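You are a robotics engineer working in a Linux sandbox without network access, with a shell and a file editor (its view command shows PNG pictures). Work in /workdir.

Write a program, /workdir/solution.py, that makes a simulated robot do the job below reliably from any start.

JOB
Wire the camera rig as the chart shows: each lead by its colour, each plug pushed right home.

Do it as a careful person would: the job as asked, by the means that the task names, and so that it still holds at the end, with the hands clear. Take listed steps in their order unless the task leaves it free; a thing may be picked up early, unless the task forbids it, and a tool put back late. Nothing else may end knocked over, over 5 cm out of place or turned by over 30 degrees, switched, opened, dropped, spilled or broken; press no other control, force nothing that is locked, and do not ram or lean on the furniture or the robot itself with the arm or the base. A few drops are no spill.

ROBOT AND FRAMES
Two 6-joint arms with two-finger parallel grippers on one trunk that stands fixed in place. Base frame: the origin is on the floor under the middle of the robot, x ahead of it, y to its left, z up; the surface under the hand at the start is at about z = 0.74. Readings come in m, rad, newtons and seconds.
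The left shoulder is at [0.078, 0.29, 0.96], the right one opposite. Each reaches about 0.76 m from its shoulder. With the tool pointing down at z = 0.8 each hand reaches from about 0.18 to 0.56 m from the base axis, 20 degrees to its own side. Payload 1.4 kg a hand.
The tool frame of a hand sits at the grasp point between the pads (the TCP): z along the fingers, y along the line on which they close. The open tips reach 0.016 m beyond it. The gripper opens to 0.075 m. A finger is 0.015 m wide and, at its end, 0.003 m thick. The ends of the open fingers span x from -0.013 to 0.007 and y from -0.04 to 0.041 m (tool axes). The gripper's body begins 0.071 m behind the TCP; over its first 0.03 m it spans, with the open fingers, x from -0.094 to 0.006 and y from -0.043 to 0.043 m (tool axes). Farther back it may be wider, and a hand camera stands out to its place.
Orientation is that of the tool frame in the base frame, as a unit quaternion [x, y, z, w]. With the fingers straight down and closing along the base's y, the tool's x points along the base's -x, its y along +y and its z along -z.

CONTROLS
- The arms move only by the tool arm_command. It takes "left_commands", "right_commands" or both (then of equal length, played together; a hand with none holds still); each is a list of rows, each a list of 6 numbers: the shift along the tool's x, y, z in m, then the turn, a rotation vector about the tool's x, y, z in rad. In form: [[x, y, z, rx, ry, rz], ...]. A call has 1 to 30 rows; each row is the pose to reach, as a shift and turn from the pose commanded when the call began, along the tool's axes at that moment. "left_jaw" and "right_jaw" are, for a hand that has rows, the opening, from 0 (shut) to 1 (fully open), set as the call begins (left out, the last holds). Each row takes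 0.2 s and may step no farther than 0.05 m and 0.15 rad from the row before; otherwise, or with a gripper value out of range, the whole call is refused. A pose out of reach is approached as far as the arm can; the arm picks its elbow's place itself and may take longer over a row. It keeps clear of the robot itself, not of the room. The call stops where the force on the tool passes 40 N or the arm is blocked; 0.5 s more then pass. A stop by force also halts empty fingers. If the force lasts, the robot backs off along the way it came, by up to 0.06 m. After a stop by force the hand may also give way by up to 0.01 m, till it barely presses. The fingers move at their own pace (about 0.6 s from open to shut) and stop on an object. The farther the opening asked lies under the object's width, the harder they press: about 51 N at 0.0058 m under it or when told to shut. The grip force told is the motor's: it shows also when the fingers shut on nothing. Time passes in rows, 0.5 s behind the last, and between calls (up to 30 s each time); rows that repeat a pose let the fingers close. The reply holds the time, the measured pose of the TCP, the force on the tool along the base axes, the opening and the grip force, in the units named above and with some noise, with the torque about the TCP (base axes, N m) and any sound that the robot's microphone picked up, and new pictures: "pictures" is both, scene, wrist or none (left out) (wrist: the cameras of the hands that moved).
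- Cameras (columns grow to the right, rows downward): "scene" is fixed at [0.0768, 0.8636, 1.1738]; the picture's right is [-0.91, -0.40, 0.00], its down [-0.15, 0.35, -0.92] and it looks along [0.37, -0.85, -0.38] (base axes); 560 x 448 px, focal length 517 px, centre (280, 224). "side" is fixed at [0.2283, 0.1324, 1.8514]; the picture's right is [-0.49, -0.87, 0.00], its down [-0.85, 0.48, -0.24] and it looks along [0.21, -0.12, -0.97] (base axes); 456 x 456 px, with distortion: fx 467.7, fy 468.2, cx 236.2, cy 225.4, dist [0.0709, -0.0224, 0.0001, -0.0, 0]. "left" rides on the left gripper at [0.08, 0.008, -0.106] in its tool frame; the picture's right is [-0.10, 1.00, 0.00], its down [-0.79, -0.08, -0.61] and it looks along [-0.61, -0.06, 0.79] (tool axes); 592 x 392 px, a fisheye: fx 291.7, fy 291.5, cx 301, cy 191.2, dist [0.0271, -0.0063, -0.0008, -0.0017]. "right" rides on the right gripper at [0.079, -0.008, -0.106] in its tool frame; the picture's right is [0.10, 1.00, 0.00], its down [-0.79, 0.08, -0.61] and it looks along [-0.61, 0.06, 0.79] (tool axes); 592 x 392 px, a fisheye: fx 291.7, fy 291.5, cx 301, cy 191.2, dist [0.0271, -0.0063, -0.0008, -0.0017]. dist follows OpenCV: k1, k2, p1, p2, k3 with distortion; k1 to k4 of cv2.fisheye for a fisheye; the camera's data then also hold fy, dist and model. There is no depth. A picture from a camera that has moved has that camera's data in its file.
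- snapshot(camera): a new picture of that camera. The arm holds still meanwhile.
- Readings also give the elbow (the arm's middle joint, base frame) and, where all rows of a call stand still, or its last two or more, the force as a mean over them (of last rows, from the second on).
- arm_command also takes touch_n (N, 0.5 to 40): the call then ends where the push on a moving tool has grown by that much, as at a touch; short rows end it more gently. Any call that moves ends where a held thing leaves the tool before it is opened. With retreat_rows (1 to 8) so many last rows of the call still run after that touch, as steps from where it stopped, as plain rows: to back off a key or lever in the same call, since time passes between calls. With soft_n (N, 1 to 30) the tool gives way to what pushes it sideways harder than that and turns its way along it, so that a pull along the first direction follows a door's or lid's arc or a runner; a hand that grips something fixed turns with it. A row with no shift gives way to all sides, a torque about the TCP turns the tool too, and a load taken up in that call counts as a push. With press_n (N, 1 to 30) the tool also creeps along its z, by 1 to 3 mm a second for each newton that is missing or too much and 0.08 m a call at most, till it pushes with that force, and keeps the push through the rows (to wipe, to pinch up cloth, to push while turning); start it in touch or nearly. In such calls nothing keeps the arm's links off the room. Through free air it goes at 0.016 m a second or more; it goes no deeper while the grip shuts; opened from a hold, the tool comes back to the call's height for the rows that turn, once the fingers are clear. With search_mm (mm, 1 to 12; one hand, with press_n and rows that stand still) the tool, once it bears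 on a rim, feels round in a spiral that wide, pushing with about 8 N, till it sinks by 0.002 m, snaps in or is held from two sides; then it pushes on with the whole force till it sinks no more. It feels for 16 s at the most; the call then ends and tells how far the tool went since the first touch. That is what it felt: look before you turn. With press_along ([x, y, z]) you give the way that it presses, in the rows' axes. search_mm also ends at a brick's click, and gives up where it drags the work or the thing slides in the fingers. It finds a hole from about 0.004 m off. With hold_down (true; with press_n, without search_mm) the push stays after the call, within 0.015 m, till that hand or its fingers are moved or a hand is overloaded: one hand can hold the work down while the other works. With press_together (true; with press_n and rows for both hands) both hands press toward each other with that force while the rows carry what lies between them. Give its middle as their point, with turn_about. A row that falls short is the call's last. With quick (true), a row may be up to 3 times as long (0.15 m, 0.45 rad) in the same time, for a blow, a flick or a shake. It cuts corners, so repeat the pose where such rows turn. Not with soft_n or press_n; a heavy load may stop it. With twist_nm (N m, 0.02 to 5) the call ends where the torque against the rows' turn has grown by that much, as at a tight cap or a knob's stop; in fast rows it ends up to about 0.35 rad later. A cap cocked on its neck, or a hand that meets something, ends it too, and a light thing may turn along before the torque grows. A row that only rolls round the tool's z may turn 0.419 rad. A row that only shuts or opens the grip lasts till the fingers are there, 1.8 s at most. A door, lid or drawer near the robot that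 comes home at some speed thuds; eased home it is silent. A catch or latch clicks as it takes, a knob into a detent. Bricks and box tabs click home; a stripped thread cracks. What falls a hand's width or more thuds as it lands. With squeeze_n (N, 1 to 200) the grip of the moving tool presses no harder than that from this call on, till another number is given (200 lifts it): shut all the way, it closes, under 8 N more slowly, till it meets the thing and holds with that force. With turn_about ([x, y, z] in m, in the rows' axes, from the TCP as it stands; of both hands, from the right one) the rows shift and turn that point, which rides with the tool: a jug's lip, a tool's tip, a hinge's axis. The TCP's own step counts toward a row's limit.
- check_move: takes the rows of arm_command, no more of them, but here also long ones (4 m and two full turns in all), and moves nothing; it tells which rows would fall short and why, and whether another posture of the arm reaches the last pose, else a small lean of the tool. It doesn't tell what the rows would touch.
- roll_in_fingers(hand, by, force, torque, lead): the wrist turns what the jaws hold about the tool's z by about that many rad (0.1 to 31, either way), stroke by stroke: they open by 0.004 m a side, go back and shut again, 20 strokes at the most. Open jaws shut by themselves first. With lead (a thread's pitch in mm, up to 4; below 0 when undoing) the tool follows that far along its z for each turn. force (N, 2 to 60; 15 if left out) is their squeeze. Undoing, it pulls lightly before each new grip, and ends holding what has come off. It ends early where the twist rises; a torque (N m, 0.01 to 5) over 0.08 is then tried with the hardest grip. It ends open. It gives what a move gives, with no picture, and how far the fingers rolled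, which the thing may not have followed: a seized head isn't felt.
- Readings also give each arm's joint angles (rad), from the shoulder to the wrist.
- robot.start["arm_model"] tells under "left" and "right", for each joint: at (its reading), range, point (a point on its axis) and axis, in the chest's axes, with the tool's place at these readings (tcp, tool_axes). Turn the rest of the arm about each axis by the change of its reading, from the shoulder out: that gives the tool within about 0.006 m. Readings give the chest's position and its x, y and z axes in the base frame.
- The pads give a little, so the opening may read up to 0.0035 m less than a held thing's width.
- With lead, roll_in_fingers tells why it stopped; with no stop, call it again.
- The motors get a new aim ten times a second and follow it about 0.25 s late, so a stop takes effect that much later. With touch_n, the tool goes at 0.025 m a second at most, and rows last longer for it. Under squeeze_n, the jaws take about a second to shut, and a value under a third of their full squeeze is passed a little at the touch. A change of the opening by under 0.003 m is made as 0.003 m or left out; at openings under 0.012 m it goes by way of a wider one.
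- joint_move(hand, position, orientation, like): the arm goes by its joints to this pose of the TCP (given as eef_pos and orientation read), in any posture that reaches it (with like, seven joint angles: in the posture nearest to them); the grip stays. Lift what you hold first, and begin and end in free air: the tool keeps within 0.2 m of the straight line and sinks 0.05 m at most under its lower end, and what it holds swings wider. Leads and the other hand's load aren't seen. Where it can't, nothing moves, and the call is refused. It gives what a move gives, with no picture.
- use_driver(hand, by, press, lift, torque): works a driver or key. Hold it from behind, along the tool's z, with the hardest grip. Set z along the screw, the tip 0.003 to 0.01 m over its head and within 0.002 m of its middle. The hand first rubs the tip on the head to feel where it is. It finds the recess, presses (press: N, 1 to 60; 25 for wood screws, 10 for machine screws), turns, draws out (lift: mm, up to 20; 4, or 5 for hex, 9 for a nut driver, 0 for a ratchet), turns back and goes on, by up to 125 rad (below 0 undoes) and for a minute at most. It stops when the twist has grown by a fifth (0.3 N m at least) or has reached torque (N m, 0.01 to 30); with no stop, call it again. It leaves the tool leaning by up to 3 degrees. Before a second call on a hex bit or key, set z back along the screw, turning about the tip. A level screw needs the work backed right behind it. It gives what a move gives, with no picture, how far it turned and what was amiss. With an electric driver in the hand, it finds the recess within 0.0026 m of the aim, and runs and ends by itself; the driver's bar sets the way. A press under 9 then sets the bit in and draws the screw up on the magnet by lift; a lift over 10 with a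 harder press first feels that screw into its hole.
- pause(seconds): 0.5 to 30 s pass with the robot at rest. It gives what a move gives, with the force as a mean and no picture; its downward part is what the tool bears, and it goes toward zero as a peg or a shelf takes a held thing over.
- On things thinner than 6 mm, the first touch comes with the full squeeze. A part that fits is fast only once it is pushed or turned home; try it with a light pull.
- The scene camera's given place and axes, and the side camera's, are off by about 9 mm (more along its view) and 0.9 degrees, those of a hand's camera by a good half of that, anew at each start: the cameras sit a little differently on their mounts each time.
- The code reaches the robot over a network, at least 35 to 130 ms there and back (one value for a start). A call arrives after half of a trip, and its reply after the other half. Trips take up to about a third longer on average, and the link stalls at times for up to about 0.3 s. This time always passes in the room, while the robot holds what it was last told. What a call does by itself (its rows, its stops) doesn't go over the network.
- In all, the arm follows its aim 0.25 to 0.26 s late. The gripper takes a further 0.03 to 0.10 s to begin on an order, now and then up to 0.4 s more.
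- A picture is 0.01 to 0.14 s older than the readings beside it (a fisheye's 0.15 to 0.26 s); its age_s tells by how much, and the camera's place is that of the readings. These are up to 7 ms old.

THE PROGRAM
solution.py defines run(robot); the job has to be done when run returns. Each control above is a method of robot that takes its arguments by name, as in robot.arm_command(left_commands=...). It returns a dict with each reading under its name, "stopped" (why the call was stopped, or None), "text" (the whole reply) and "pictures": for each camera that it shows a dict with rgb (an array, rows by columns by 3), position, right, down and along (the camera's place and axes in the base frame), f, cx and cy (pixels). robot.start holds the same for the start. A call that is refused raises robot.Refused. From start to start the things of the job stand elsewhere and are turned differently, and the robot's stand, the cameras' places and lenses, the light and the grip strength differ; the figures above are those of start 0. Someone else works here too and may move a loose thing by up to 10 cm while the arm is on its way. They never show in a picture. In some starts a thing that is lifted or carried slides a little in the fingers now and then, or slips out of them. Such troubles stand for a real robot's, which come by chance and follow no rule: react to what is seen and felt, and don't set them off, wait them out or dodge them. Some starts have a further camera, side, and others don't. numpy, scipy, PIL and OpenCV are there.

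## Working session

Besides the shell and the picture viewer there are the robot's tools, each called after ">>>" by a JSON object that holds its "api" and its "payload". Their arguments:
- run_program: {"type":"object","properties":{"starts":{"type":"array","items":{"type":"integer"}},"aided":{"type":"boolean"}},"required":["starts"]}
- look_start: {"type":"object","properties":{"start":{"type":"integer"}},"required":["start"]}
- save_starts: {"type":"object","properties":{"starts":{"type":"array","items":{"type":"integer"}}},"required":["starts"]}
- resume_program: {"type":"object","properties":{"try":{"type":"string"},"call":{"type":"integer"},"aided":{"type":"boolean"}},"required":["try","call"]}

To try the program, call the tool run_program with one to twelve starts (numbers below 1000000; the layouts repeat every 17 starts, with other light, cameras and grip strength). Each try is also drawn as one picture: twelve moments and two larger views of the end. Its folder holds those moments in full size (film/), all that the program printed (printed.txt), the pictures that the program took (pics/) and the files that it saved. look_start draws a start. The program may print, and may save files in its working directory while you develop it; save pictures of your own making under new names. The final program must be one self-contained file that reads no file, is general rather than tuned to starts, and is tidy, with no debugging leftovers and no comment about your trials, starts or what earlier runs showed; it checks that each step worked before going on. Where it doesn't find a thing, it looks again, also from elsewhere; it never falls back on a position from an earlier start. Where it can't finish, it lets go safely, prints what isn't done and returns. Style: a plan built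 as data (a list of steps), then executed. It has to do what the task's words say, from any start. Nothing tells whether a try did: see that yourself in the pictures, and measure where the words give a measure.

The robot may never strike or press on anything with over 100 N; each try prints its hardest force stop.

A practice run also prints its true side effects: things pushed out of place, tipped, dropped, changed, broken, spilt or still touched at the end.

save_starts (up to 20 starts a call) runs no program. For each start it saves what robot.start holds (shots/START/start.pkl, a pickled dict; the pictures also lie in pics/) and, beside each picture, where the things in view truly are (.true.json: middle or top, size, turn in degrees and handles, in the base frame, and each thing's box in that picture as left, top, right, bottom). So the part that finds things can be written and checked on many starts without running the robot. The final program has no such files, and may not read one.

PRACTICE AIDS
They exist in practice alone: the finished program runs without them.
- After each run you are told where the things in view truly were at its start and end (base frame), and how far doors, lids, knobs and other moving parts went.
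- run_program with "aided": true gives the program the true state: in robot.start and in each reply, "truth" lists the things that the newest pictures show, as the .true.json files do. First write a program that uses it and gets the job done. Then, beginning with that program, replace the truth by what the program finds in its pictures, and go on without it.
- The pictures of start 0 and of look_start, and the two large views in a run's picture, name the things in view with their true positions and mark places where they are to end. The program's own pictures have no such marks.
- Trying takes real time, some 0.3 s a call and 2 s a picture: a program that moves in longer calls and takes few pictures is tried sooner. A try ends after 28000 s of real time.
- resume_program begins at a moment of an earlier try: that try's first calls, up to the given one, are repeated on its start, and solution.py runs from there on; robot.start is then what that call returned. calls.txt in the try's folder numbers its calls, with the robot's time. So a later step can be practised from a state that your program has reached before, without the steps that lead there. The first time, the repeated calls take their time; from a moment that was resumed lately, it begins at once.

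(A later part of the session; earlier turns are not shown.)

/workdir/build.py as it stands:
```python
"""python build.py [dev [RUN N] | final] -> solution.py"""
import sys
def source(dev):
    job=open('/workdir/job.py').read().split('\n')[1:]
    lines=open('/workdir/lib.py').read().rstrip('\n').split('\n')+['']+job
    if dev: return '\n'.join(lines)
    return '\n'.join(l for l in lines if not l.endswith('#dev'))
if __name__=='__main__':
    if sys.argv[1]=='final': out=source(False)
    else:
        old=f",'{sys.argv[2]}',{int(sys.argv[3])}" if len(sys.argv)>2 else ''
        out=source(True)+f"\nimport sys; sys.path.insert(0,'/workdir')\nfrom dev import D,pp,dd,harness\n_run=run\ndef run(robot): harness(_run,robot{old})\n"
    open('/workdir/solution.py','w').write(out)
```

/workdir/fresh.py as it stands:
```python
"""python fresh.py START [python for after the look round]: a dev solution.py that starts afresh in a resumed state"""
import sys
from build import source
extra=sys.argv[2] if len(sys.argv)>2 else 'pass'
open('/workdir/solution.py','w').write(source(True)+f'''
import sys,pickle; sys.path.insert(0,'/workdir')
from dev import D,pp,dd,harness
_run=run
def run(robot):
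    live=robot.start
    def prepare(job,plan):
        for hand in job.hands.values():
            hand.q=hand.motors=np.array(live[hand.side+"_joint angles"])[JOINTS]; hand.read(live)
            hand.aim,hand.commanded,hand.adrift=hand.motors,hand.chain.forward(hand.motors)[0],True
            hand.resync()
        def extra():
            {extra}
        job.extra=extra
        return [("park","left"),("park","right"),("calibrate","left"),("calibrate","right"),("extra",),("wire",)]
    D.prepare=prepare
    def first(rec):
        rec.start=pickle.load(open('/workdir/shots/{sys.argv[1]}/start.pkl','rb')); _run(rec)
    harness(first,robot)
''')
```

```bash
cd /workdir && grep -v "\] \(land\|push\|grip\|    at\|cal\|rig\|drawn\)" runs/049_start414/out.txt | sed 's/np.float64//g; s/ \(re\|wh\)E\?([^)]*)//g' | grep -v "note.*\] *$" | cut -c1-170 | sed -n '1,70p'
```

```text
[26] ===== draw green 1 [(5, (-0.6), 15), (5, (-0.0), 15), (4, (0.6), 15), (40, (-0.6), 22), (41, (-0.0), 22), (41, (-0.6), 15), (41, (-0.0), 22)]
[26] strand left [-131.9   40.0  -38.8    0.0    0.0   -9.0] 8 0.0
[27] pick 11 [-0.9  0.5 -1.8  0.6  0.3 -0.2] plug [-76.0  38.2 -35.8   0.0   0.0   0.0] 1.0 off [-1.7 -0.9 21.9 -0.0  0.2 -0.0] [-0.5  0.0  0.7]
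[28] pick 4 [0.0 0.0 0.0 0.0 0.0 0.0] plug [-76.0  38.2 -35.8   0.0   0.0   0.0] 1.0 off [ 0.1 -1.8 -1.2 -0.2 -0.0 -0.2] [-1.0  0.3  2.9]
[28] pick 4 [0.0 0.0 0.0 0.0 0.0 0.0] plug [-76.0  38.2 -35.8   0.0   0.0   0.0] 1.0 off [ 0.1 -1.8 -1.2 -0.2 -0.0 -0.2] [-1.0  0.3  2.9]
[29] width 0.0024 58.7
[46] note 17 [ 0.9  0.1  0.1 -0.3 -0.5  0.1] gr(-90,-12,-65 s0.91 c0.77 v0.00 t16)
[47] ===== green RECORDER/CAM B [-90.3 -11.5 -35.8   0.0   0.0 -64.8] try 1
[48] tow green left [-90.3 -11.5 -35.8   0.0   0.0 -64.8] [-80.8 -20.2  -3.0   0.0   0.0  30.0] 24 False lean 0 0.0
[48] parting [4.6 6.6 0.0]
[49] pick 8 [ 0.5  0.6 -0.0  0.1 -0.1  0.0] plug [-86.3  -5.8 -35.8   0.0   0.0 -64.8] 1.0 off [-1.5 -5.5 18.1 -0.4 -0.4  0.1] [ 0.7 -0.1  0.3]
[49] parting [1.1 1.6 0.0]
[50] pick 8 [-0.0  0.1 -0.2  0.0  0.0 -0.0] plug [-86.9  -6.6 -35.8   0.0   0.0 -64.8] 1.0 off [ 2.0 -0.3 17.3 -0.1 -0.2 -0.0] [0.2 0.0 0.2]
[51] pick 4 [0.0 0.0 0.0 0.0 0.0 0.0] plug [-86.9  -6.6 -35.8   0.0   0.0 -64.8] 1.0 off [ 1.3 -0.0 -1.7 -0.1  0.1  0.2] [-0.5  0.4  3.9]
[51] pick 4 [0.0 0.0 0.0 0.0 0.0 0.0] plug [-86.9  -6.6 -35.8   0.0   0.0 -64.8] 1.0 off [ 1.3 -0.0 -1.7 -0.1  0.1  0.2] [-0.5  0.4  3.9]
[52] width 0.0012 58.9
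[52] put down [-140.0   68.5  -35.8    0.0    0.0  -33.9]
[52] way [-99.6  20.6 -31.8] snared top -32
[57] note 7 [-0.1  0.0  0.6  0.1 -0.1  0.1] gr(-141,43,-72 s1.28 c0.00 v0.00 t22)
[58] note 22 [ 0.1 -0.6 -0.9  0.0 -0.2  0.2] gr(-141,46,-72 s1.29 c0.00 v0.00 t14)
[59] note 23 [ 0.0 -0.0  0.4 -0.2 -0.2  0.1] gr(-141,44,-73 s1.29 c0.00 v0.00 t22)
[59] ===== green RECORDER/CAM B [-141.4   43.8  -35.8    0.0    0.0  -72.8] try 2
[60] note 9 [-0.4  0.2 -0.9  0.1  0.1 -0.1] gr(-141,43,-73 s1.15 c0.00 v0.00 t7)
[60] parting [-13.4  -4.1  -0.0]
[61] pick 6 [-0.3  0.2  0.3  0.1 -0.0 -0.0] plug [-143.1   41.1  -34.0    0.0   -0.2  -76.4] 0.8 off [-0.7  1.9 12.4  0.3  0.4  3.4] [-1.3  0.3  0.0]
[62] pick 0 [0.0 0.0 0.0 0.0 0.0 0.0] plug [-143.5   41.2  -33.0    0.0   -0.1  -76.4] 0.65 off [ 0.8 -0.4 -4.0  0.1  0.2  0.2] [-0.1 -0.0  0.9]
[62] pick 0 [0.0 0.0 0.0 0.0 0.0 0.0] plug [-143.0   38.7  -34.1    0.1   -0.1  -76.8] 0.64 off [ 0.1  2.1 -2.9  0.1  0.2  0.6] [-0.1 -0.0  0.9]
[63] width 0.0159 58.9
[63] held 0 [ -0.6   1.7   1.5 -12.2  -3.0  -0.1] 0.61 0.89 nominal [ -0.2  -0.1   4.3   0.0 -12.5  -0.1]
[63] way [-149.6   68.9  -28.7] snared top 0
[65] SETBACK carry the plug has shifted in the fingers
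[66] put down [-104.0  107.1  -35.8    0.0    0.0  -14.0]
[66] way [-64.1 193.5   4.2]  top 4
[71] note 22 [ 0.4 -0.2 -0.5  0.3 -0.3  0.1] gr(-109,106,-21 s1.33 c0.00 v0.00 t22)
[72] note 16 [ 0.2 -0.4  0.4 -0.2 -0.2  0.2] gr(-109,106,-22 s1.26 c0.00 v0.00 t22)
[72] ===== green RECORDER/CAM B [-108.9  106.1  -35.8    0.0    0.0  -21.6] try 3
[73] note 20 [-0.7  0.4 -0.8  0.2  0.2 -0.2] gr(-109,106,-21 s1.30 c0.00 v0.00 t22)
[74] pick 13 [ 0.3 -0.1 -0.5  0.1  0.1  0.0] plug [-106.5  105.2  -38.7   -0.1   -0.5  -21.1] 0.94 off [-1.7  1.4 25.4  0.3  0.7 -0.1] [0.3 0.3 0.5]
[75] pick 11 [-0.0 -0.2  0.0 -0.0 -0.0 -0.0] plug [-107.5  105.4  -37.9   -0.2   -0.5  -21.4] 0.9 off [ 1.0  0.1 -0.1  0.4  0.7  0.3] [-1.7  0.8  6.1]
[75] pick 11 [-0.0 -0.2  0.0 -0.0 -0.0 -0.0] plug [-106.8  105.1  -38.2   -0.2   -0.7  -21.3] 0.9 off [0.4 0.4 0.3 0.4 0.9 0.2] [-1.7  0.8  6.1]
[76] width 0.0159 59.0
[76] held 11 [ 0.0 -0.0  0.4 -0.2 -0.4  0.4] 0.9 0.9 nominal [-0.4 -0.0  0.5 -0.1 -0.6  0.5]
[76] way [-105.5  107.7  -33.9]  top 0
[80]   !! arm_command ['heard: snap']
[84] seat RECORDER/CAM B 20 [ 1.1  0.0 -0.6 -0.3 -0.8  0.1] 0.96 1.0 [1.3 1.1]
[86] ===== red CAMERA A/DATA [-68.8 238.5 -35.8   0.0   0.0  -1.9] try 1
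[88] pick 19 [ 0.3  0.4 -0.5 -0.1  0.0  0.0] plug [-67.7 237.9 -37.2   0.1  -0.6  -1.2] 0.95 off [-1.8 -0.3 22.1 -0.2  0.7 -0.4] [0.0 0.1 0.8]
[89] pick 16 [ 0.2 -0.1 -0.2  0.0 -0.0 -0.0] plug [-67.9 238.0 -37.0  -0.0  -1.1  -1.1] 0.9 off [ 0.2 -0.1 -0.3  0.1  1.3 -0.1] [-1.2  0.4  4.8]
[89] pick 16 [ 0.2 -0.1 -0.2  0.0 -0.0 -0.0] plug [-66.2 237.8 -37.9  -0.2  -1.6  -1.2] 0.89 off [-1.4  0.0  0.8  0.2  1.8 -0.1] [-1.2  0.4  4.8]
[90] width 0.0159 59.1
[90] held 15 [-0.1  0.2  1.0 -0.2 -2.7  0.6] 0.64 0.95 nominal [ 0.2  0.2  0.9 -0.2 -2.6  0.6]
[90] way [-66.3 237.7 -32.8]  top 20
[100]   !! arm_command ['heard: snap']
[104] seat CAMERA A/DATA 21 [ 1.0 -0.0 -0.3 -0.1 -1.3 -0.1] 0.99 1.0 [1.0 0.8]
[106] ===== red RECORDER/CAM A [-55.0 294.0 -35.8   0.0   0.0  36.2] try 1
[108] pick 4 [0.0 0.0 0.0 0.0 0.0 0.0] plug [-54.1 294.2 -36.5  -0.0  -0.6  36.5] 1.0 off [-1.5  0.3 23.3 -0.3  0.9 -0.1] [-0.1 -0.3  0.5]
[109] pick 0 [0.0 0.0 0.0 0.0 0.0 0.0] plug [-53.6 294.9 -37.0   0.1  -0.8  36.6] 0.95 off [-1.1 -0.2  0.7 -0.4  1.1 -0.2] [-1.0 -0.0  4.4]
[109] pick 0 [0.0 0.0 0.0 0.0 0.0 0.0] plug [-54.1 294.5 -36.7  -0.0  -0.6  36.6] 0.95 off [-0.6  0.1  0.3 -0.3  1.0 -0.2] [-1.0 -0.0  4.4]
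[110] width 0.0159 58.9
[110] held 5 [ 0.0  0.0  1.3  1.6 -2.3  0.1] 0.72 0.91 nominal [ 0.2 -0.0  1.4 -0.1 -2.9  0.1]
[110] way [-53.6 294.0 -31.4]  top 0
[117]   !! arm_command ['heard: snap', 'stopped in row 5 (left hand): the arm was blocked; the commanded pose is now the measured ']
[122] seat RECORDER/CAM A 18 [ 1.0  0.0 -0.6 -0.3 -1.8 -0.1] 0.97 1.0 [1.0 0.8]
[124] ===== white NETWORK/LAN [-21.4 364.9 -34.8   0.0   0.0 -10.4] try 1
[126] pick 9 [ 0.1 -0.9 -1.7 -0.3  0.2  0.0] plug [-22.4 364.8 -34.1   0.1  -0.2 -12.1] 0.95 off [ 2.0 -1.9 20.7 -0.1  0.4  0.3] [0.0 0.4 0.8]
[127] pick 0 [0.0 0.0 0.0 0.0 0.0 0.0] plug [-22.6 365.1 -33.5  -0.3  -1.2 -12.3] 0.89 off [ 0.2 -1.7 -1.1  0.3  1.2  0.0] [-1.0 -0.0  4.9]
[127] pick 0 [0.0 0.0 0.0 0.0 0.0 0.0] plug [-20.4 364.5 -34.7  -0.2  -1.9 -12.4] 0.87 off [-1.9 -1.1  0.5  0.3  1.9  0.2] [-1.0 -0.0  4.9]
[128] width 0.0162 58.9
[128] held 0 [-0.1  0.0  0.8 -0.7 -2.4 -0.3] 0.58 0.78 nominal [ 1.0 -0.0  1.2 -0.1 -2.3 -0.3]
[128] way [-68.2 363.7 -29.8]  top -6
```

```bash
cd /workdir && cp job.py old/job49.py && python fresh.py 414 "job.seated={k for k,c in job.wiring.items() if c in ('orange','black','purple','yellow')}; job.survey('left'); D.cap=len(job.robot.log)+90" && python -m py_compile solution.py && echo ok
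```

```text
ok
```

>>> {"api": "resume_program", "payload": {"try": "044_start414", "call": 248, "aided": false}}

```text
start 414: the program ran to its end; ended at 923 s after 113 calls; force stops 0; side effects: none; picture: runs/050_start414/film.png
truly, at the start (base frame, m): white lead middle [0.382, 0.366, 0.743]; white plug middle [0.503, 0.366, 0.747], turned -102.0 degrees; white plug middle [0.492, 0.317, 0.747], turned -102.0 degrees; red lead middle [0.363, 0.26, 0.743]; red plug middle [0.482, 0.25, 0.746], turned -107.0 degrees; red plug middle [0.467, 0.202, 0.746], turned -107.0 degrees; green lead middle [0.337, 0.05, 0.743]; green plug middle [0.431, 0.123, 0.746], turned -66.0 degrees; green plug middle [0.452, 0.078, 0.746], turned -65.0 degrees; yellow lead middle [0.279, 0.023, 0.746]; yellow plug middle [0.397, 0.013, 0.747], turned -106.0 degrees; yellow plug middle [0.385, -0.042, 0.746], turned -114.0 degrees; purple lead middle [0.382, -0.143, 0.747]; purple plug middle [0.472, -0.075, 0.747], turned 133.0 degrees; purple plug middle [0.497, -0.112, 0.746], turned 102.0 degrees; black lead middle [0.392, -0.214, 0.744]
truly, at the end (base frame, m): white lead middle [0.382, 0.366, 0.743]; white plug middle [0.503, 0.366, 0.747], turned -102.0 degrees; white plug middle [0.492, 0.317, 0.747], turned -102.0 degrees; red lead middle [0.411, 0.182, 0.762]; red plug middle [0.523, 0.245, 0.781], turned -90.0 degrees; red plug middle [0.523, 0.121, 0.781], turned -90.0 degrees; green lead middle [0.42, 0.088, 0.763]; green plug middle [0.523, 0.195, 0.781], turned -90.0 degrees; green plug middle [0.523, 0.016, 0.781], turned -90.0 degrees; yellow lead middle [0.424, -0.009, 0.763]; yellow plug middle [0.525, 0.079, 0.781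], turned -89.0 degrees; yellow plug middle [0.525, -0.098, 0.781], turned -91.0 degrees; purple lead middle [0.424, -0.1, 0.767]; purple plug middle [0.525, -0.026, 0.781], turned 90.0 degrees; purple plug middle [0.525, -0.143, 0.781], turned 90.0 degrees; black lead middle [0.42, -0.189, 0.761]
113 calls 0 setbacks; Not plugged in: RECORDER/LAN, NETWORK/LAN
```

```bash
cd /workdir && grep -v "\] \(land\|push\|grip\|    at\|cal\|rig\|drawn\|pick\|width\)" runs/050_start414/out.txt | sed 's/np.float64//g; s/ \(re\|wh\)E\?([^)]*)//g' | grep -v "note.*\] *$" | cut -c1-170 | sed -n '1,60p'
```

```text
[17] note 22 [ 0.3 -1.0 -2.6  0.5 -0.4  0.2] gr(-105,138,78 s1.21 c0.40 v0.00 t22) gr(-123,137,54 s1.08 c0.00 v0.00 t14)
[18] note 19 [-0.6 -0.8  0.7 -0.3 -0.3  0.1] gr(-105,138,78 s1.10 c0.59 v0.00 t22) gr(-123,138,55 s1.11 c0.00 v0.00 t14)
[19] note 13 [ 1.4 -0.8  1.0 -0.6 -0.3  0.3] gr(-104,141,78 s0.91 c0.60 v0.00 t22) gr(-123,139,54 s1.01 c0.00 v0.00 t14)
[20] note 14 [ 0.1  0.1  0.7 -0.4 -0.0  0.1] gr(-105,142,78 s0.88 c0.60 v0.00 t21) gr(-123,142,54 s0.95 c0.00 v0.00 t14)
[20] ===== green CAMERA B/DATA [-105.0  142.1  -35.8    0.0    0.0   78.0] try 1
[21] note 18 [-0.8 -0.4 -1.1  0.1  0.1 -0.3] gr(-104,141,78 s0.97 c0.72 v0.00 t22) gr(-122,140,54 s1.01 c0.01 v0.00 t14)
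[21] tow red left [-40.9 246.5 -36.0   0.0   0.0 -16.6] [-29.0   0.0   0.0   0.0   0.0   0.0] 24 False lean 0 0.04
[24] put down [-56.0 286.5 -35.8   0.0   0.0  -2.9]
[24] way [-39.4 246.1 -32.8]  top -15
[29] note 16 [-0.1  0.2 -0.1 -0.1 -0.1 -0.0] gr(-104,142,78 s0.91 c0.77 v0.00 t12) gr(-122,141,54 s0.98 c0.00 v0.00 t8)
[30] note 19 [ 0.5  0.7  0.2  0.4 -0.3 -0.1] gr(-105,138,78 s1.06 c0.56 v0.00 t22) gr(-123,138,55 s1.13 c0.00 v0.00 t14)
[31] note 27 [-0.2 -0.3 -1.2  0.4 -0.0 -0.0] gr(-123,138,54 s1.08 c0.00 v0.00 t14)
[31] ===== green CAMERA B/DATA [-105.1  137.9  -35.8    0.0    0.0   78.0] try 1
[32] note 11 [-0.4  0.9 -0.0 -0.2  0.1  0.0] gr(-104,140,78 s1.01 c0.62 v0.00 t22) gr(-122,140,54 s1.03 c0.00 v0.00 t14)
[32] tow red left [-55.6 198.6 -36.0   0.0   0.0 -16.8] [-29.0   0.0   0.0   0.0   0.0   0.0] 24 False lean 0 0.02
[35] put down [-68.0 238.6 -35.8   0.0   0.0  -2.6]
[35] way [-53.5 197.8 -33.2]  top -15
[40] note 24 [-0.3  0.5  0.4 -0.2 -0.0  0.0] gr(-105,141,78 s0.96 c0.72 v0.00 t22) gr(-122,140,54 s1.04 c0.00 v0.00 t14)
[41] note 19 [ 0.4  0.1 -0.2  0.2 -0.3 -0.0] gr(-105,138,78 s1.06 c0.55 v0.00 t22) gr(-123,139,54 s1.14 c0.01 v0.00 t14)
[42] note 28 [ 0.0 -0.3 -1.2  0.4 -0.1  0.0] gr(-123,137,54 s1.14 c0.00 v0.00 t14)
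[42] ===== green CAMERA B/DATA [-105.1  138.1  -35.8    0.0    0.0   77.9] try 1
[43] note 16 [-1.1  0.4 -0.2  0.2  0.1 -0.2] gr(-105,138,78 s1.20 c0.22 v0.00 t14) gr(-123,137,54 s1.06 c0.00 v0.00 t6)
[43] tow green left [-123.0  136.7  -36.0    0.0    0.0   54.0] [-24.0   0.0   0.0   0.0   0.0   0.0] 24 False lean 0 0.0
[46] put down [-80.0 180.7 -35.8   0.0   0.0  14.2]
[46] way [-122.2  137.7  -34.2]  top -15
[51] note 19 [-0.1 -0.3  0.0 -0.2 -0.1 -0.0] gr(-81,162,75 s1.10 c0.32 v0.00 t22) gr(-94,172,52 s1.19 c0.11 v0.00 t22)
[53] note 20 [ 0.4  0.1  0.3 -0.4 -0.1  0.2] gr(-81,161,75 s0.97 c0.38 v0.00 t22) gr(-94,172,51 s1.13 c0.00 v0.00 t22)
[53] ===== green CAMERA B/DATA [-81.4 161.4 -35.8   0.0   0.0  75.5] try 1
[54] note 23 [-1.1  0.2 -0.8  0.2  0.2 -0.2] gr(-81,161,75 s1.11 c0.03 v0.00 t8) gr(-94,171,52 s1.22 c0.06 v0.00 t5)
[57] held 8 [-0.0  0.1  0.1 -0.2  0.0 -0.4] 0.93 0.93 nominal [ 0.7  0.0  0.3 -0.1 -0.1 -0.4]
[57] way [-77.3 160.4 -33.1]  top 20
[62]   !! arm_command ['heard: snap']
[66] seat CAMERA B/DATA 26 [ 1.4  0.1 -0.5 -0.1 -1.6 -0.0] 0.99 1.0 [1.4 1.2]
[68] note 19 [ 0.7 -0.3  0.8 -0.5 -0.2  0.2] gr(-98,145,26 s1.21 c0.00 v0.00 t22)
[68] ===== green RECORDER/CAM B [-97.8 144.7 -35.9   0.0   0.0  26.5] try 1
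[69] note 16 [-0.5 -0.1 -0.6  0.2  0.1 -0.0] gr(-98,142,26 s1.24 c0.00 v0.00 t7)
[72] held 6 [ 0.1  0.1  1.9  1.7 -3.4 -0.2] 0.51 0.94 nominal [-0.7  0.0  1.8 -0.0 -3.6 -0.2]
[72] way [-94.4 140.9 -32.5]  top 0
[79]   !! arm_command ['heard: snap']
[83] seat RECORDER/CAM B 20 [ 0.7  0.1 -0.2 -0.1 -2.1  0.0] 0.9 1.0 [1.0 0.7]
[85] ===== red CAMERA A/DATA [-69.2 239.1 -35.8   0.0   0.0  -0.7] try 1
[89] held 16 [-0.3 -0.0  0.2 -0.1 -1.4  0.1] 0.8 0.8 nominal [ 1.2 -0.0  0.2 -0.0 -1.4  0.1]
[89] way [-66.6 238.5 -34.0]  top 20
[93]   !! arm_command ['heard: snap']
[97] seat CAMERA A/DATA 21 [ 0.8  0.0 -0.3  0.0 -1.8 -0.1] 1.0 1.0 [0.8 0.6]
[99] ===== red RECORDER/CAM A [-54.8 295.0 -35.8   0.0   0.0  36.0] try 1
[103] held 5 [-0.0  0.0  0.4  0.3 -0.6  0.4] 0.93 0.93 nominal [-0.5  0.0  0.4 -0.1 -0.8  0.4]
[103] way [-52.8 294.0 -32.6]  top 0
[107]   !! arm_command ['heard: snap']
[111] seat RECORDER/CAM A 18 [ 1.4 -0.1 -0.7  0.1 -1.7 -0.1] 1.0 1.0 [1.4 1.2]
```

```bash
cd /workdir && python fresh.py 414 "job.seated={k for k,c in job.wiring.items() if c in ('orange','black','purple','yellow')}|{'CAMERA B/DATA'}; job.survey('left'); job.searches['green']=3; job.draws['green']=1; D.cap=len(job.robot.log)+95" && python -m py_compile solution.py && echo ok
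```

```text
ok
```

>>> {"api": "resume_program", "payload": {"try": "044_start414", "call": 306, "aided": false}}

```text
start 414: the program ran to its end; ended at 1087 s after 121 calls; force stops 0; side effects: none; picture: runs/051_start414/film.png
truly, at the start (base frame, m): white lead middle [0.382, 0.366, 0.743]; white plug middle [0.503, 0.366, 0.747], turned -102.0 degrees; white plug middle [0.492, 0.317, 0.747], turned -102.0 degrees; red lead middle [0.363, 0.26, 0.743]; red plug middle [0.482, 0.25, 0.746], turned -107.0 degrees; red plug middle [0.467, 0.202, 0.746], turned -107.0 degrees; green lead middle [0.337, 0.05, 0.743]; green plug middle [0.431, 0.123, 0.746], turned -66.0 degrees; green plug middle [0.452, 0.078, 0.746], turned -65.0 degrees; yellow lead middle [0.279, 0.023, 0.746]; yellow plug middle [0.397, 0.013, 0.747], turned -106.0 degrees; yellow plug middle [0.385, -0.042, 0.746], turned -114.0 degrees; purple lead middle [0.382, -0.143, 0.747]; purple plug middle [0.472, -0.075, 0.747], turned 133.0 degrees; purple plug middle [0.497, -0.112, 0.746], turned 102.0 degrees; black lead middle [0.392, -0.214, 0.744]
truly, at the end (base frame, m): white lead middle [0.41, 0.339, 0.762]; white plug middle [0.525, 0.385, 0.781], turned -90.0 degrees; white plug middle [0.525, 0.295, 0.782], turned -90.0 degrees; red lead middle [0.411, 0.182, 0.762]; red plug middle [0.523, 0.245, 0.781], turned -90.0 degrees; red plug middle [0.523, 0.121, 0.781], turned -90.0 degrees; green lead middle [0.411, 0.01, 0.763]; green plug middle [0.51, -0.011, 0.791], turned -147.0 degrees; green plug middle [0.522, 0.015, 0.781], turned -87.0 degrees; yellow lead middle [0.426, -0.025, 0.765]; yellow plug middle [0.525, 0.078, 0.781],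 turned -89.0 degrees; yellow plug middle [0.525, -0.098, 0.781], turned -90.0 degrees; purple lead middle [0.424, -0.1, 0.768]; purple plug middle [0.525, -0.026, 0.781], turned 91.0 degrees; purple plug middle [0.525, -0.143, 0.781], turned 90.0 degrees; black lead middle [0.42, -0.189, 0.762]
121 calls 0 setbacks; Not plugged in: RECORDER/CAM B
```

```bash
cd /workdir && grep -v "\] \(land\|push\|grip\|    at\|cal\|rig\|pick\)" runs/051_start414/out.txt | sed 's/np.float64//g; s/ \(re\|wh\)E\?([^)]*)//g' | grep -v "note.*\] *$" | cut -c1-170 | sed -n '1,50p'
```

```text
[26] ===== draw green -1 [(5, (-0.6), 15), (4, (-0.0), 14), (4, (0.6), 15), (5, (-0.0), 15), (5, (0.6), 15), (41, (-0.6), 22), (40, (-0.0), 22), (41, (-0.6), 22), (41, (-
[26] strand left [-155.9    3.6  -38.8    0.0    0.0    4.4] 8 0.14
[29] width 0.0033 59.2
[31] drawn [-161.2    2.0    0.0] [-165.5    1.2    2.0] 0.0033 [ 1.5 -1.0 -0.6]
[33] drawn [-160.0   -5.8   20.2] [-175.5   -8.8   22.0] 0.0033 [ 3.0  0.9 -1.5]
[35] drawn [-162.1  -12.4   20.0] [-190.5  -23.8   22.0] 0.0033 [ 6.5  2.3 -1.6]
[43] ===== search green
[62] seat CAMERA B/DATA 27 [-0.4 -0.4 -0.5 -0.8 -0.0  2.5] 0.81 1.0 [-0.4 -7.4]
[63] seat RECORDER/CAM B 30 [-1.8 -0.0 -0.0 -0.0 -0.1  0.0] 0.06 0.0 [-1.8 -6.0 -1.6 -1.9 -1.5 -0.4]
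[63] ===== red CAMERA A/DATA [-69.4 238.2 -35.9   0.0   0.0  -1.6] try 1
[67] width 0.0159 58.9
[67] held 15 [-0.2 -0.1  0.4 -0.1 -1.2 -0.0] 0.87 0.87 nominal [ 3.1 -0.1  0.5 -0.0 -1.5 -0.0]
[67] way [-66.2 238.3 -33.6]  top 0
[71]   !! arm_command ['heard: snap']
[75] seat CAMERA A/DATA 23 [ 0.9  0.1 -0.2 -0.3 -1.1  0.2] 1.0 1.0 [0.9 0.6]
[77] ===== red RECORDER/CAM A [-56.1 294.2 -35.8   0.0   0.0  36.3] try 1
[81] width 0.0159 59.0
[81] held 6 [ 0.2  0.0  1.0  0.6 -0.9  0.1] 0.91 0.91 nominal [-0.3 -0.1  0.9 -0.0 -1.0  0.1]
[81] way [-54.1 292.5 -31.6]  top 0
[85]   !! arm_command ['heard: snap']
[89] seat RECORDER/CAM A 18 [ 0.9 -0.2 -0.5  0.3 -1.7 -0.0] 0.99 1.0 [0.9 0.7]
[91] ===== white RECORDER/LAN [-23.5 310.8 -34.8   0.0   0.0 -14.5] try 1
[95] width 0.0159 58.7
[95] held 11 [-0.1  0.1  0.2 -0.0 -0.7 -0.4] 0.78 0.78 nominal [ 0.8  0.0  0.9  0.1 -0.8 -0.4]
[95] way [-32.1 315.6 -31.0]  top -6
[100]   !! arm_command ['heard: snap']
[104] seat RECORDER/LAN 15 [ 0.1 -0.1  0.2 -0.0  0.8 -0.2] 0.81 1.0 [ 0.1 -0.2]
[106] ===== white NETWORK/LAN [-21.6 365.4 -33.3   0.0   0.0  -6.3] try 1
[110] width 0.0159 58.7
[110] held 6 [ 0.0  0.1  0.5 -0.1 -0.8  0.4] 0.79 0.79 nominal [ 1.9  0.1  1.0 -0.0 -0.8  0.4]
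[110] way [-67.6 365.4 -30.4]  top -6
[115]   !! arm_command ['heard: snap']
[119] seat NETWORK/LAN 13 [ 0.9 -0.1 -0.4  0.5 -1.4 -0.4] 0.87 1.0 [0.9 0.6]
```

```bash
cd /workdir && ls && wc -l job.py lib.py && grep -n "0.016" job.py && grep -n "#dev" job.py lib.py | head -50
```

```text
__pycache__
an1.py
an10.py
an11.py
an12.py
an13.py
an14.py
an2.py
an3.py
an4.py
an5.py
an6.py
an7.py
an8.py
an9.py
build.py
col2.py
collect.py
data
dev.py
ds.py
e1.py
e2.py
e3.py
e4.py
e45.py
e46.py
e47.py
ed.py
endview.py
ev.sh
exp1.py
fresh.py
job.py
jt.py
lib.py
mont.py
nv.py
old
pics
plot.py
pulltest.py
pv.py
raw.py
rp.py
runs
sec.py
shadow.py
shots
solution.py
start0
summ.py
t1.py
t10.py
t11.py
t12.py
t13.py
t14.py
t15.py
t16.py
t17.py
t18.py
t19.py
t2.py
t20.py
t21.py
t22.py
t23.py
t24.py
t25.py
t26.py
t27.py
t3.py
t30.py
t31.py
t32.py
t4.py
t40.py
t41.py
t42.py
t43.py
t44.py
t45.py
t46.py
t47.py
t48.py
t49.py
t5.py
t50.py
t6.py
t7.py
t8.py
t9.py
tidy14.py
touch.py
v
  1055 job.py
   969 lib.py
  2024 total
66:    return np.interp(points[..., 0], (-0.13, -0.05), (0.016, 0.03))
110:        around = ground.view.paints_at(pose @ lattice(np.arange(-40, 20, 3) * MM, (-0.025, -0.016, 0.016, 0.025), 0))
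308:            boxes += [((-0.016, y, -0.001), (0.017, shape.width / 2, shape.height / 2 + 0.001)),
636:            if hand.stopped or np.linalg.norm(goal.p - hand.tool.p) > 0.016:
job.py:1:from lib import *  #dev
job.py:83:        self.flipped = flipped  #dev
job.py:286:        before = view.camera  #dev
job.py:288:        view.jump = dd(view.camera.minus(before))  #dev
job.py:374:        D.keep('note', view, [(p.shape, p.pose) for p in self.loose], f"{view.patches} {view.jump}", ' '.join(f"{p.colour[:2]}{'E'*p.shape.on_edge}({p.pose.p[0]*1e3:.0f},{p.pose.p[1]*1e3:.0f},{p.pose.yaw/DEG:.0f} s{p.score:.2f} c{p.grip.clutter:.2f} v{p.covered:.2f} t{len(p.trail)})" for p in fresh if p in self.loose))  #dev
job.py:390:        D.keep('seat', view, [(shape, pose)], socket, view.patches, pp(hole.inv() @ pose), round(agreeing, 2), round(share, 2), np.array([f[0].p[0] * 1e3 for f in fits]))  #dev
job.py:522:        nominal = hand.mount  #dev
job.py:543:        D.keep('rig', view, [], side, 'mount', dd(hand.mount.minus(nominal)), round(agreeing, 2), view.patches, pp(hand.base.inv()))  #dev
job.py:546:            D.keep('cal', view, [], view.patches, view.jump)  #dev
job.py:601:        D.say('===== search', colour)  #dev
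job.py:619:        D.say('===== draw', colour, way, [(round(s.trail[2].p[1] * 1e3), round(s.pose.yaw, 1), len(s.trail)) for s in strands])  #dev
job.py:623:            D.say('strand', side, pp(strand.pose @ grip.spot), round(grip.tilt / DEG), round(grip.clutter, 2))  #dev
job.py:634:            hand.send([hand.aim], look=True)  #dev
job.py:635:            D.say('drawn', pp(hand.tool)[:3], pp(goal)[:3], hand.width, hand.force)  #dev
job.py:642:        hand.send([hand.aim], look=True)  #dev
job.py:682:        D.say('=====', plug.colour, socket, pp(plug.pose), 'try', self.tries[socket] + 1)  #dev
job.py:704:        D.say('tow', plug.colour, side, pp(plug.pose), pp(grip.spot), round(grip.tilt / DEG), grip.flipped, 'lean', round(grip.lean / DEG), round(grip.clutter, 2))  #dev
job.py:721:            D.keep('pick', view, [(shape, seen)], view.patches, view.jump, 'plug', pp(seen), round(agreeing, 2), 'off', dd(hand.tool.minus(seen @ grip.tool)), hand.force)  #dev
job.py:734:            if parting: D.say('parting', aside * 1e3)  #dev
job.py:757:        D.say('width', hand.width, hand.reply[hand.side + '_grasp_force'])  #dev
job.py:788:        D.keep('held', view, [(plug.shape, pose)], view.patches, dd(pose.minus(expected)), round(fit[1], 2), round(agreeing, 2), 'nominal', pp(plug.grip.tool @ plug.held))  #dev
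job.py:811:        D.say('way', pp(pose)[:3], 'snared' * int(snared), 'top', round(heights.max() * 1e3))  #dev
job.py:832:        lag = self.nose_offset(socket)[1:] - aim  #dev
job.py:839:        D.say('land', aim * 1e3, 'lag', lag * 1e3, 'lead', plug.lead * 1e3, 'nose', self.nose_offset(socket) * 1e3, self.hand.force)  #dev
job.py:863:        D.keep('grip', view, [(plug.shape, pose)], view.patches, view.jump, 'rear', round(np.linalg.norm(pose.p - expected.p) * 1e3, 1), round(agreeing, 2), hand.width)  #dev
job.py:875:        D.keep('grip', view, [(plug.shape, pose)], view.patches, view.jump, 'change', dd(pose.minus(expected)), round(agreeing, 2), hand.width)  #dev
job.py:888:        D.keep('push', view, [(hand.load.shape, hand.tool @ hand.load.held)], max(forces), view.patches, view.jump, 'nose', self.nose_offset(socket) * 1e3, pp(hand.tool @ hand.load.held)[3:], hand.force, D.truth(hand, hand.load.colour), hand.sounds, str(hand.stopped)[11:16])  #dev
job.py:924:            D.say('    at', self.nose_offset(socket)[1:] * 1e3)  #dev
job.py:947:            D.say('topple', (hand.tool @ FINGER)[:, 2].min() * 1e3 - TABLE_Z * 1e3)  #dev
job.py:955:        D.say('put down', pp(place))  #dev
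job.py:1004:        D.say('===== press home', socket, pp(pose))  #dev
job.py:1039:    if D.prepare: plan = D.prepare(job, plan)  #dev
job.py:1042:        if action == "wire" and len(robot.log) > D.cap: break  #dev
job.py:1047:            D.say('SETBACK', action, setback)  #dev
job.py:1048:            if not isinstance(setback, Setback): D.say(__import__('traceback').format_exc())  #dev
lib.py:829:        view.patches = patches  #dev
```

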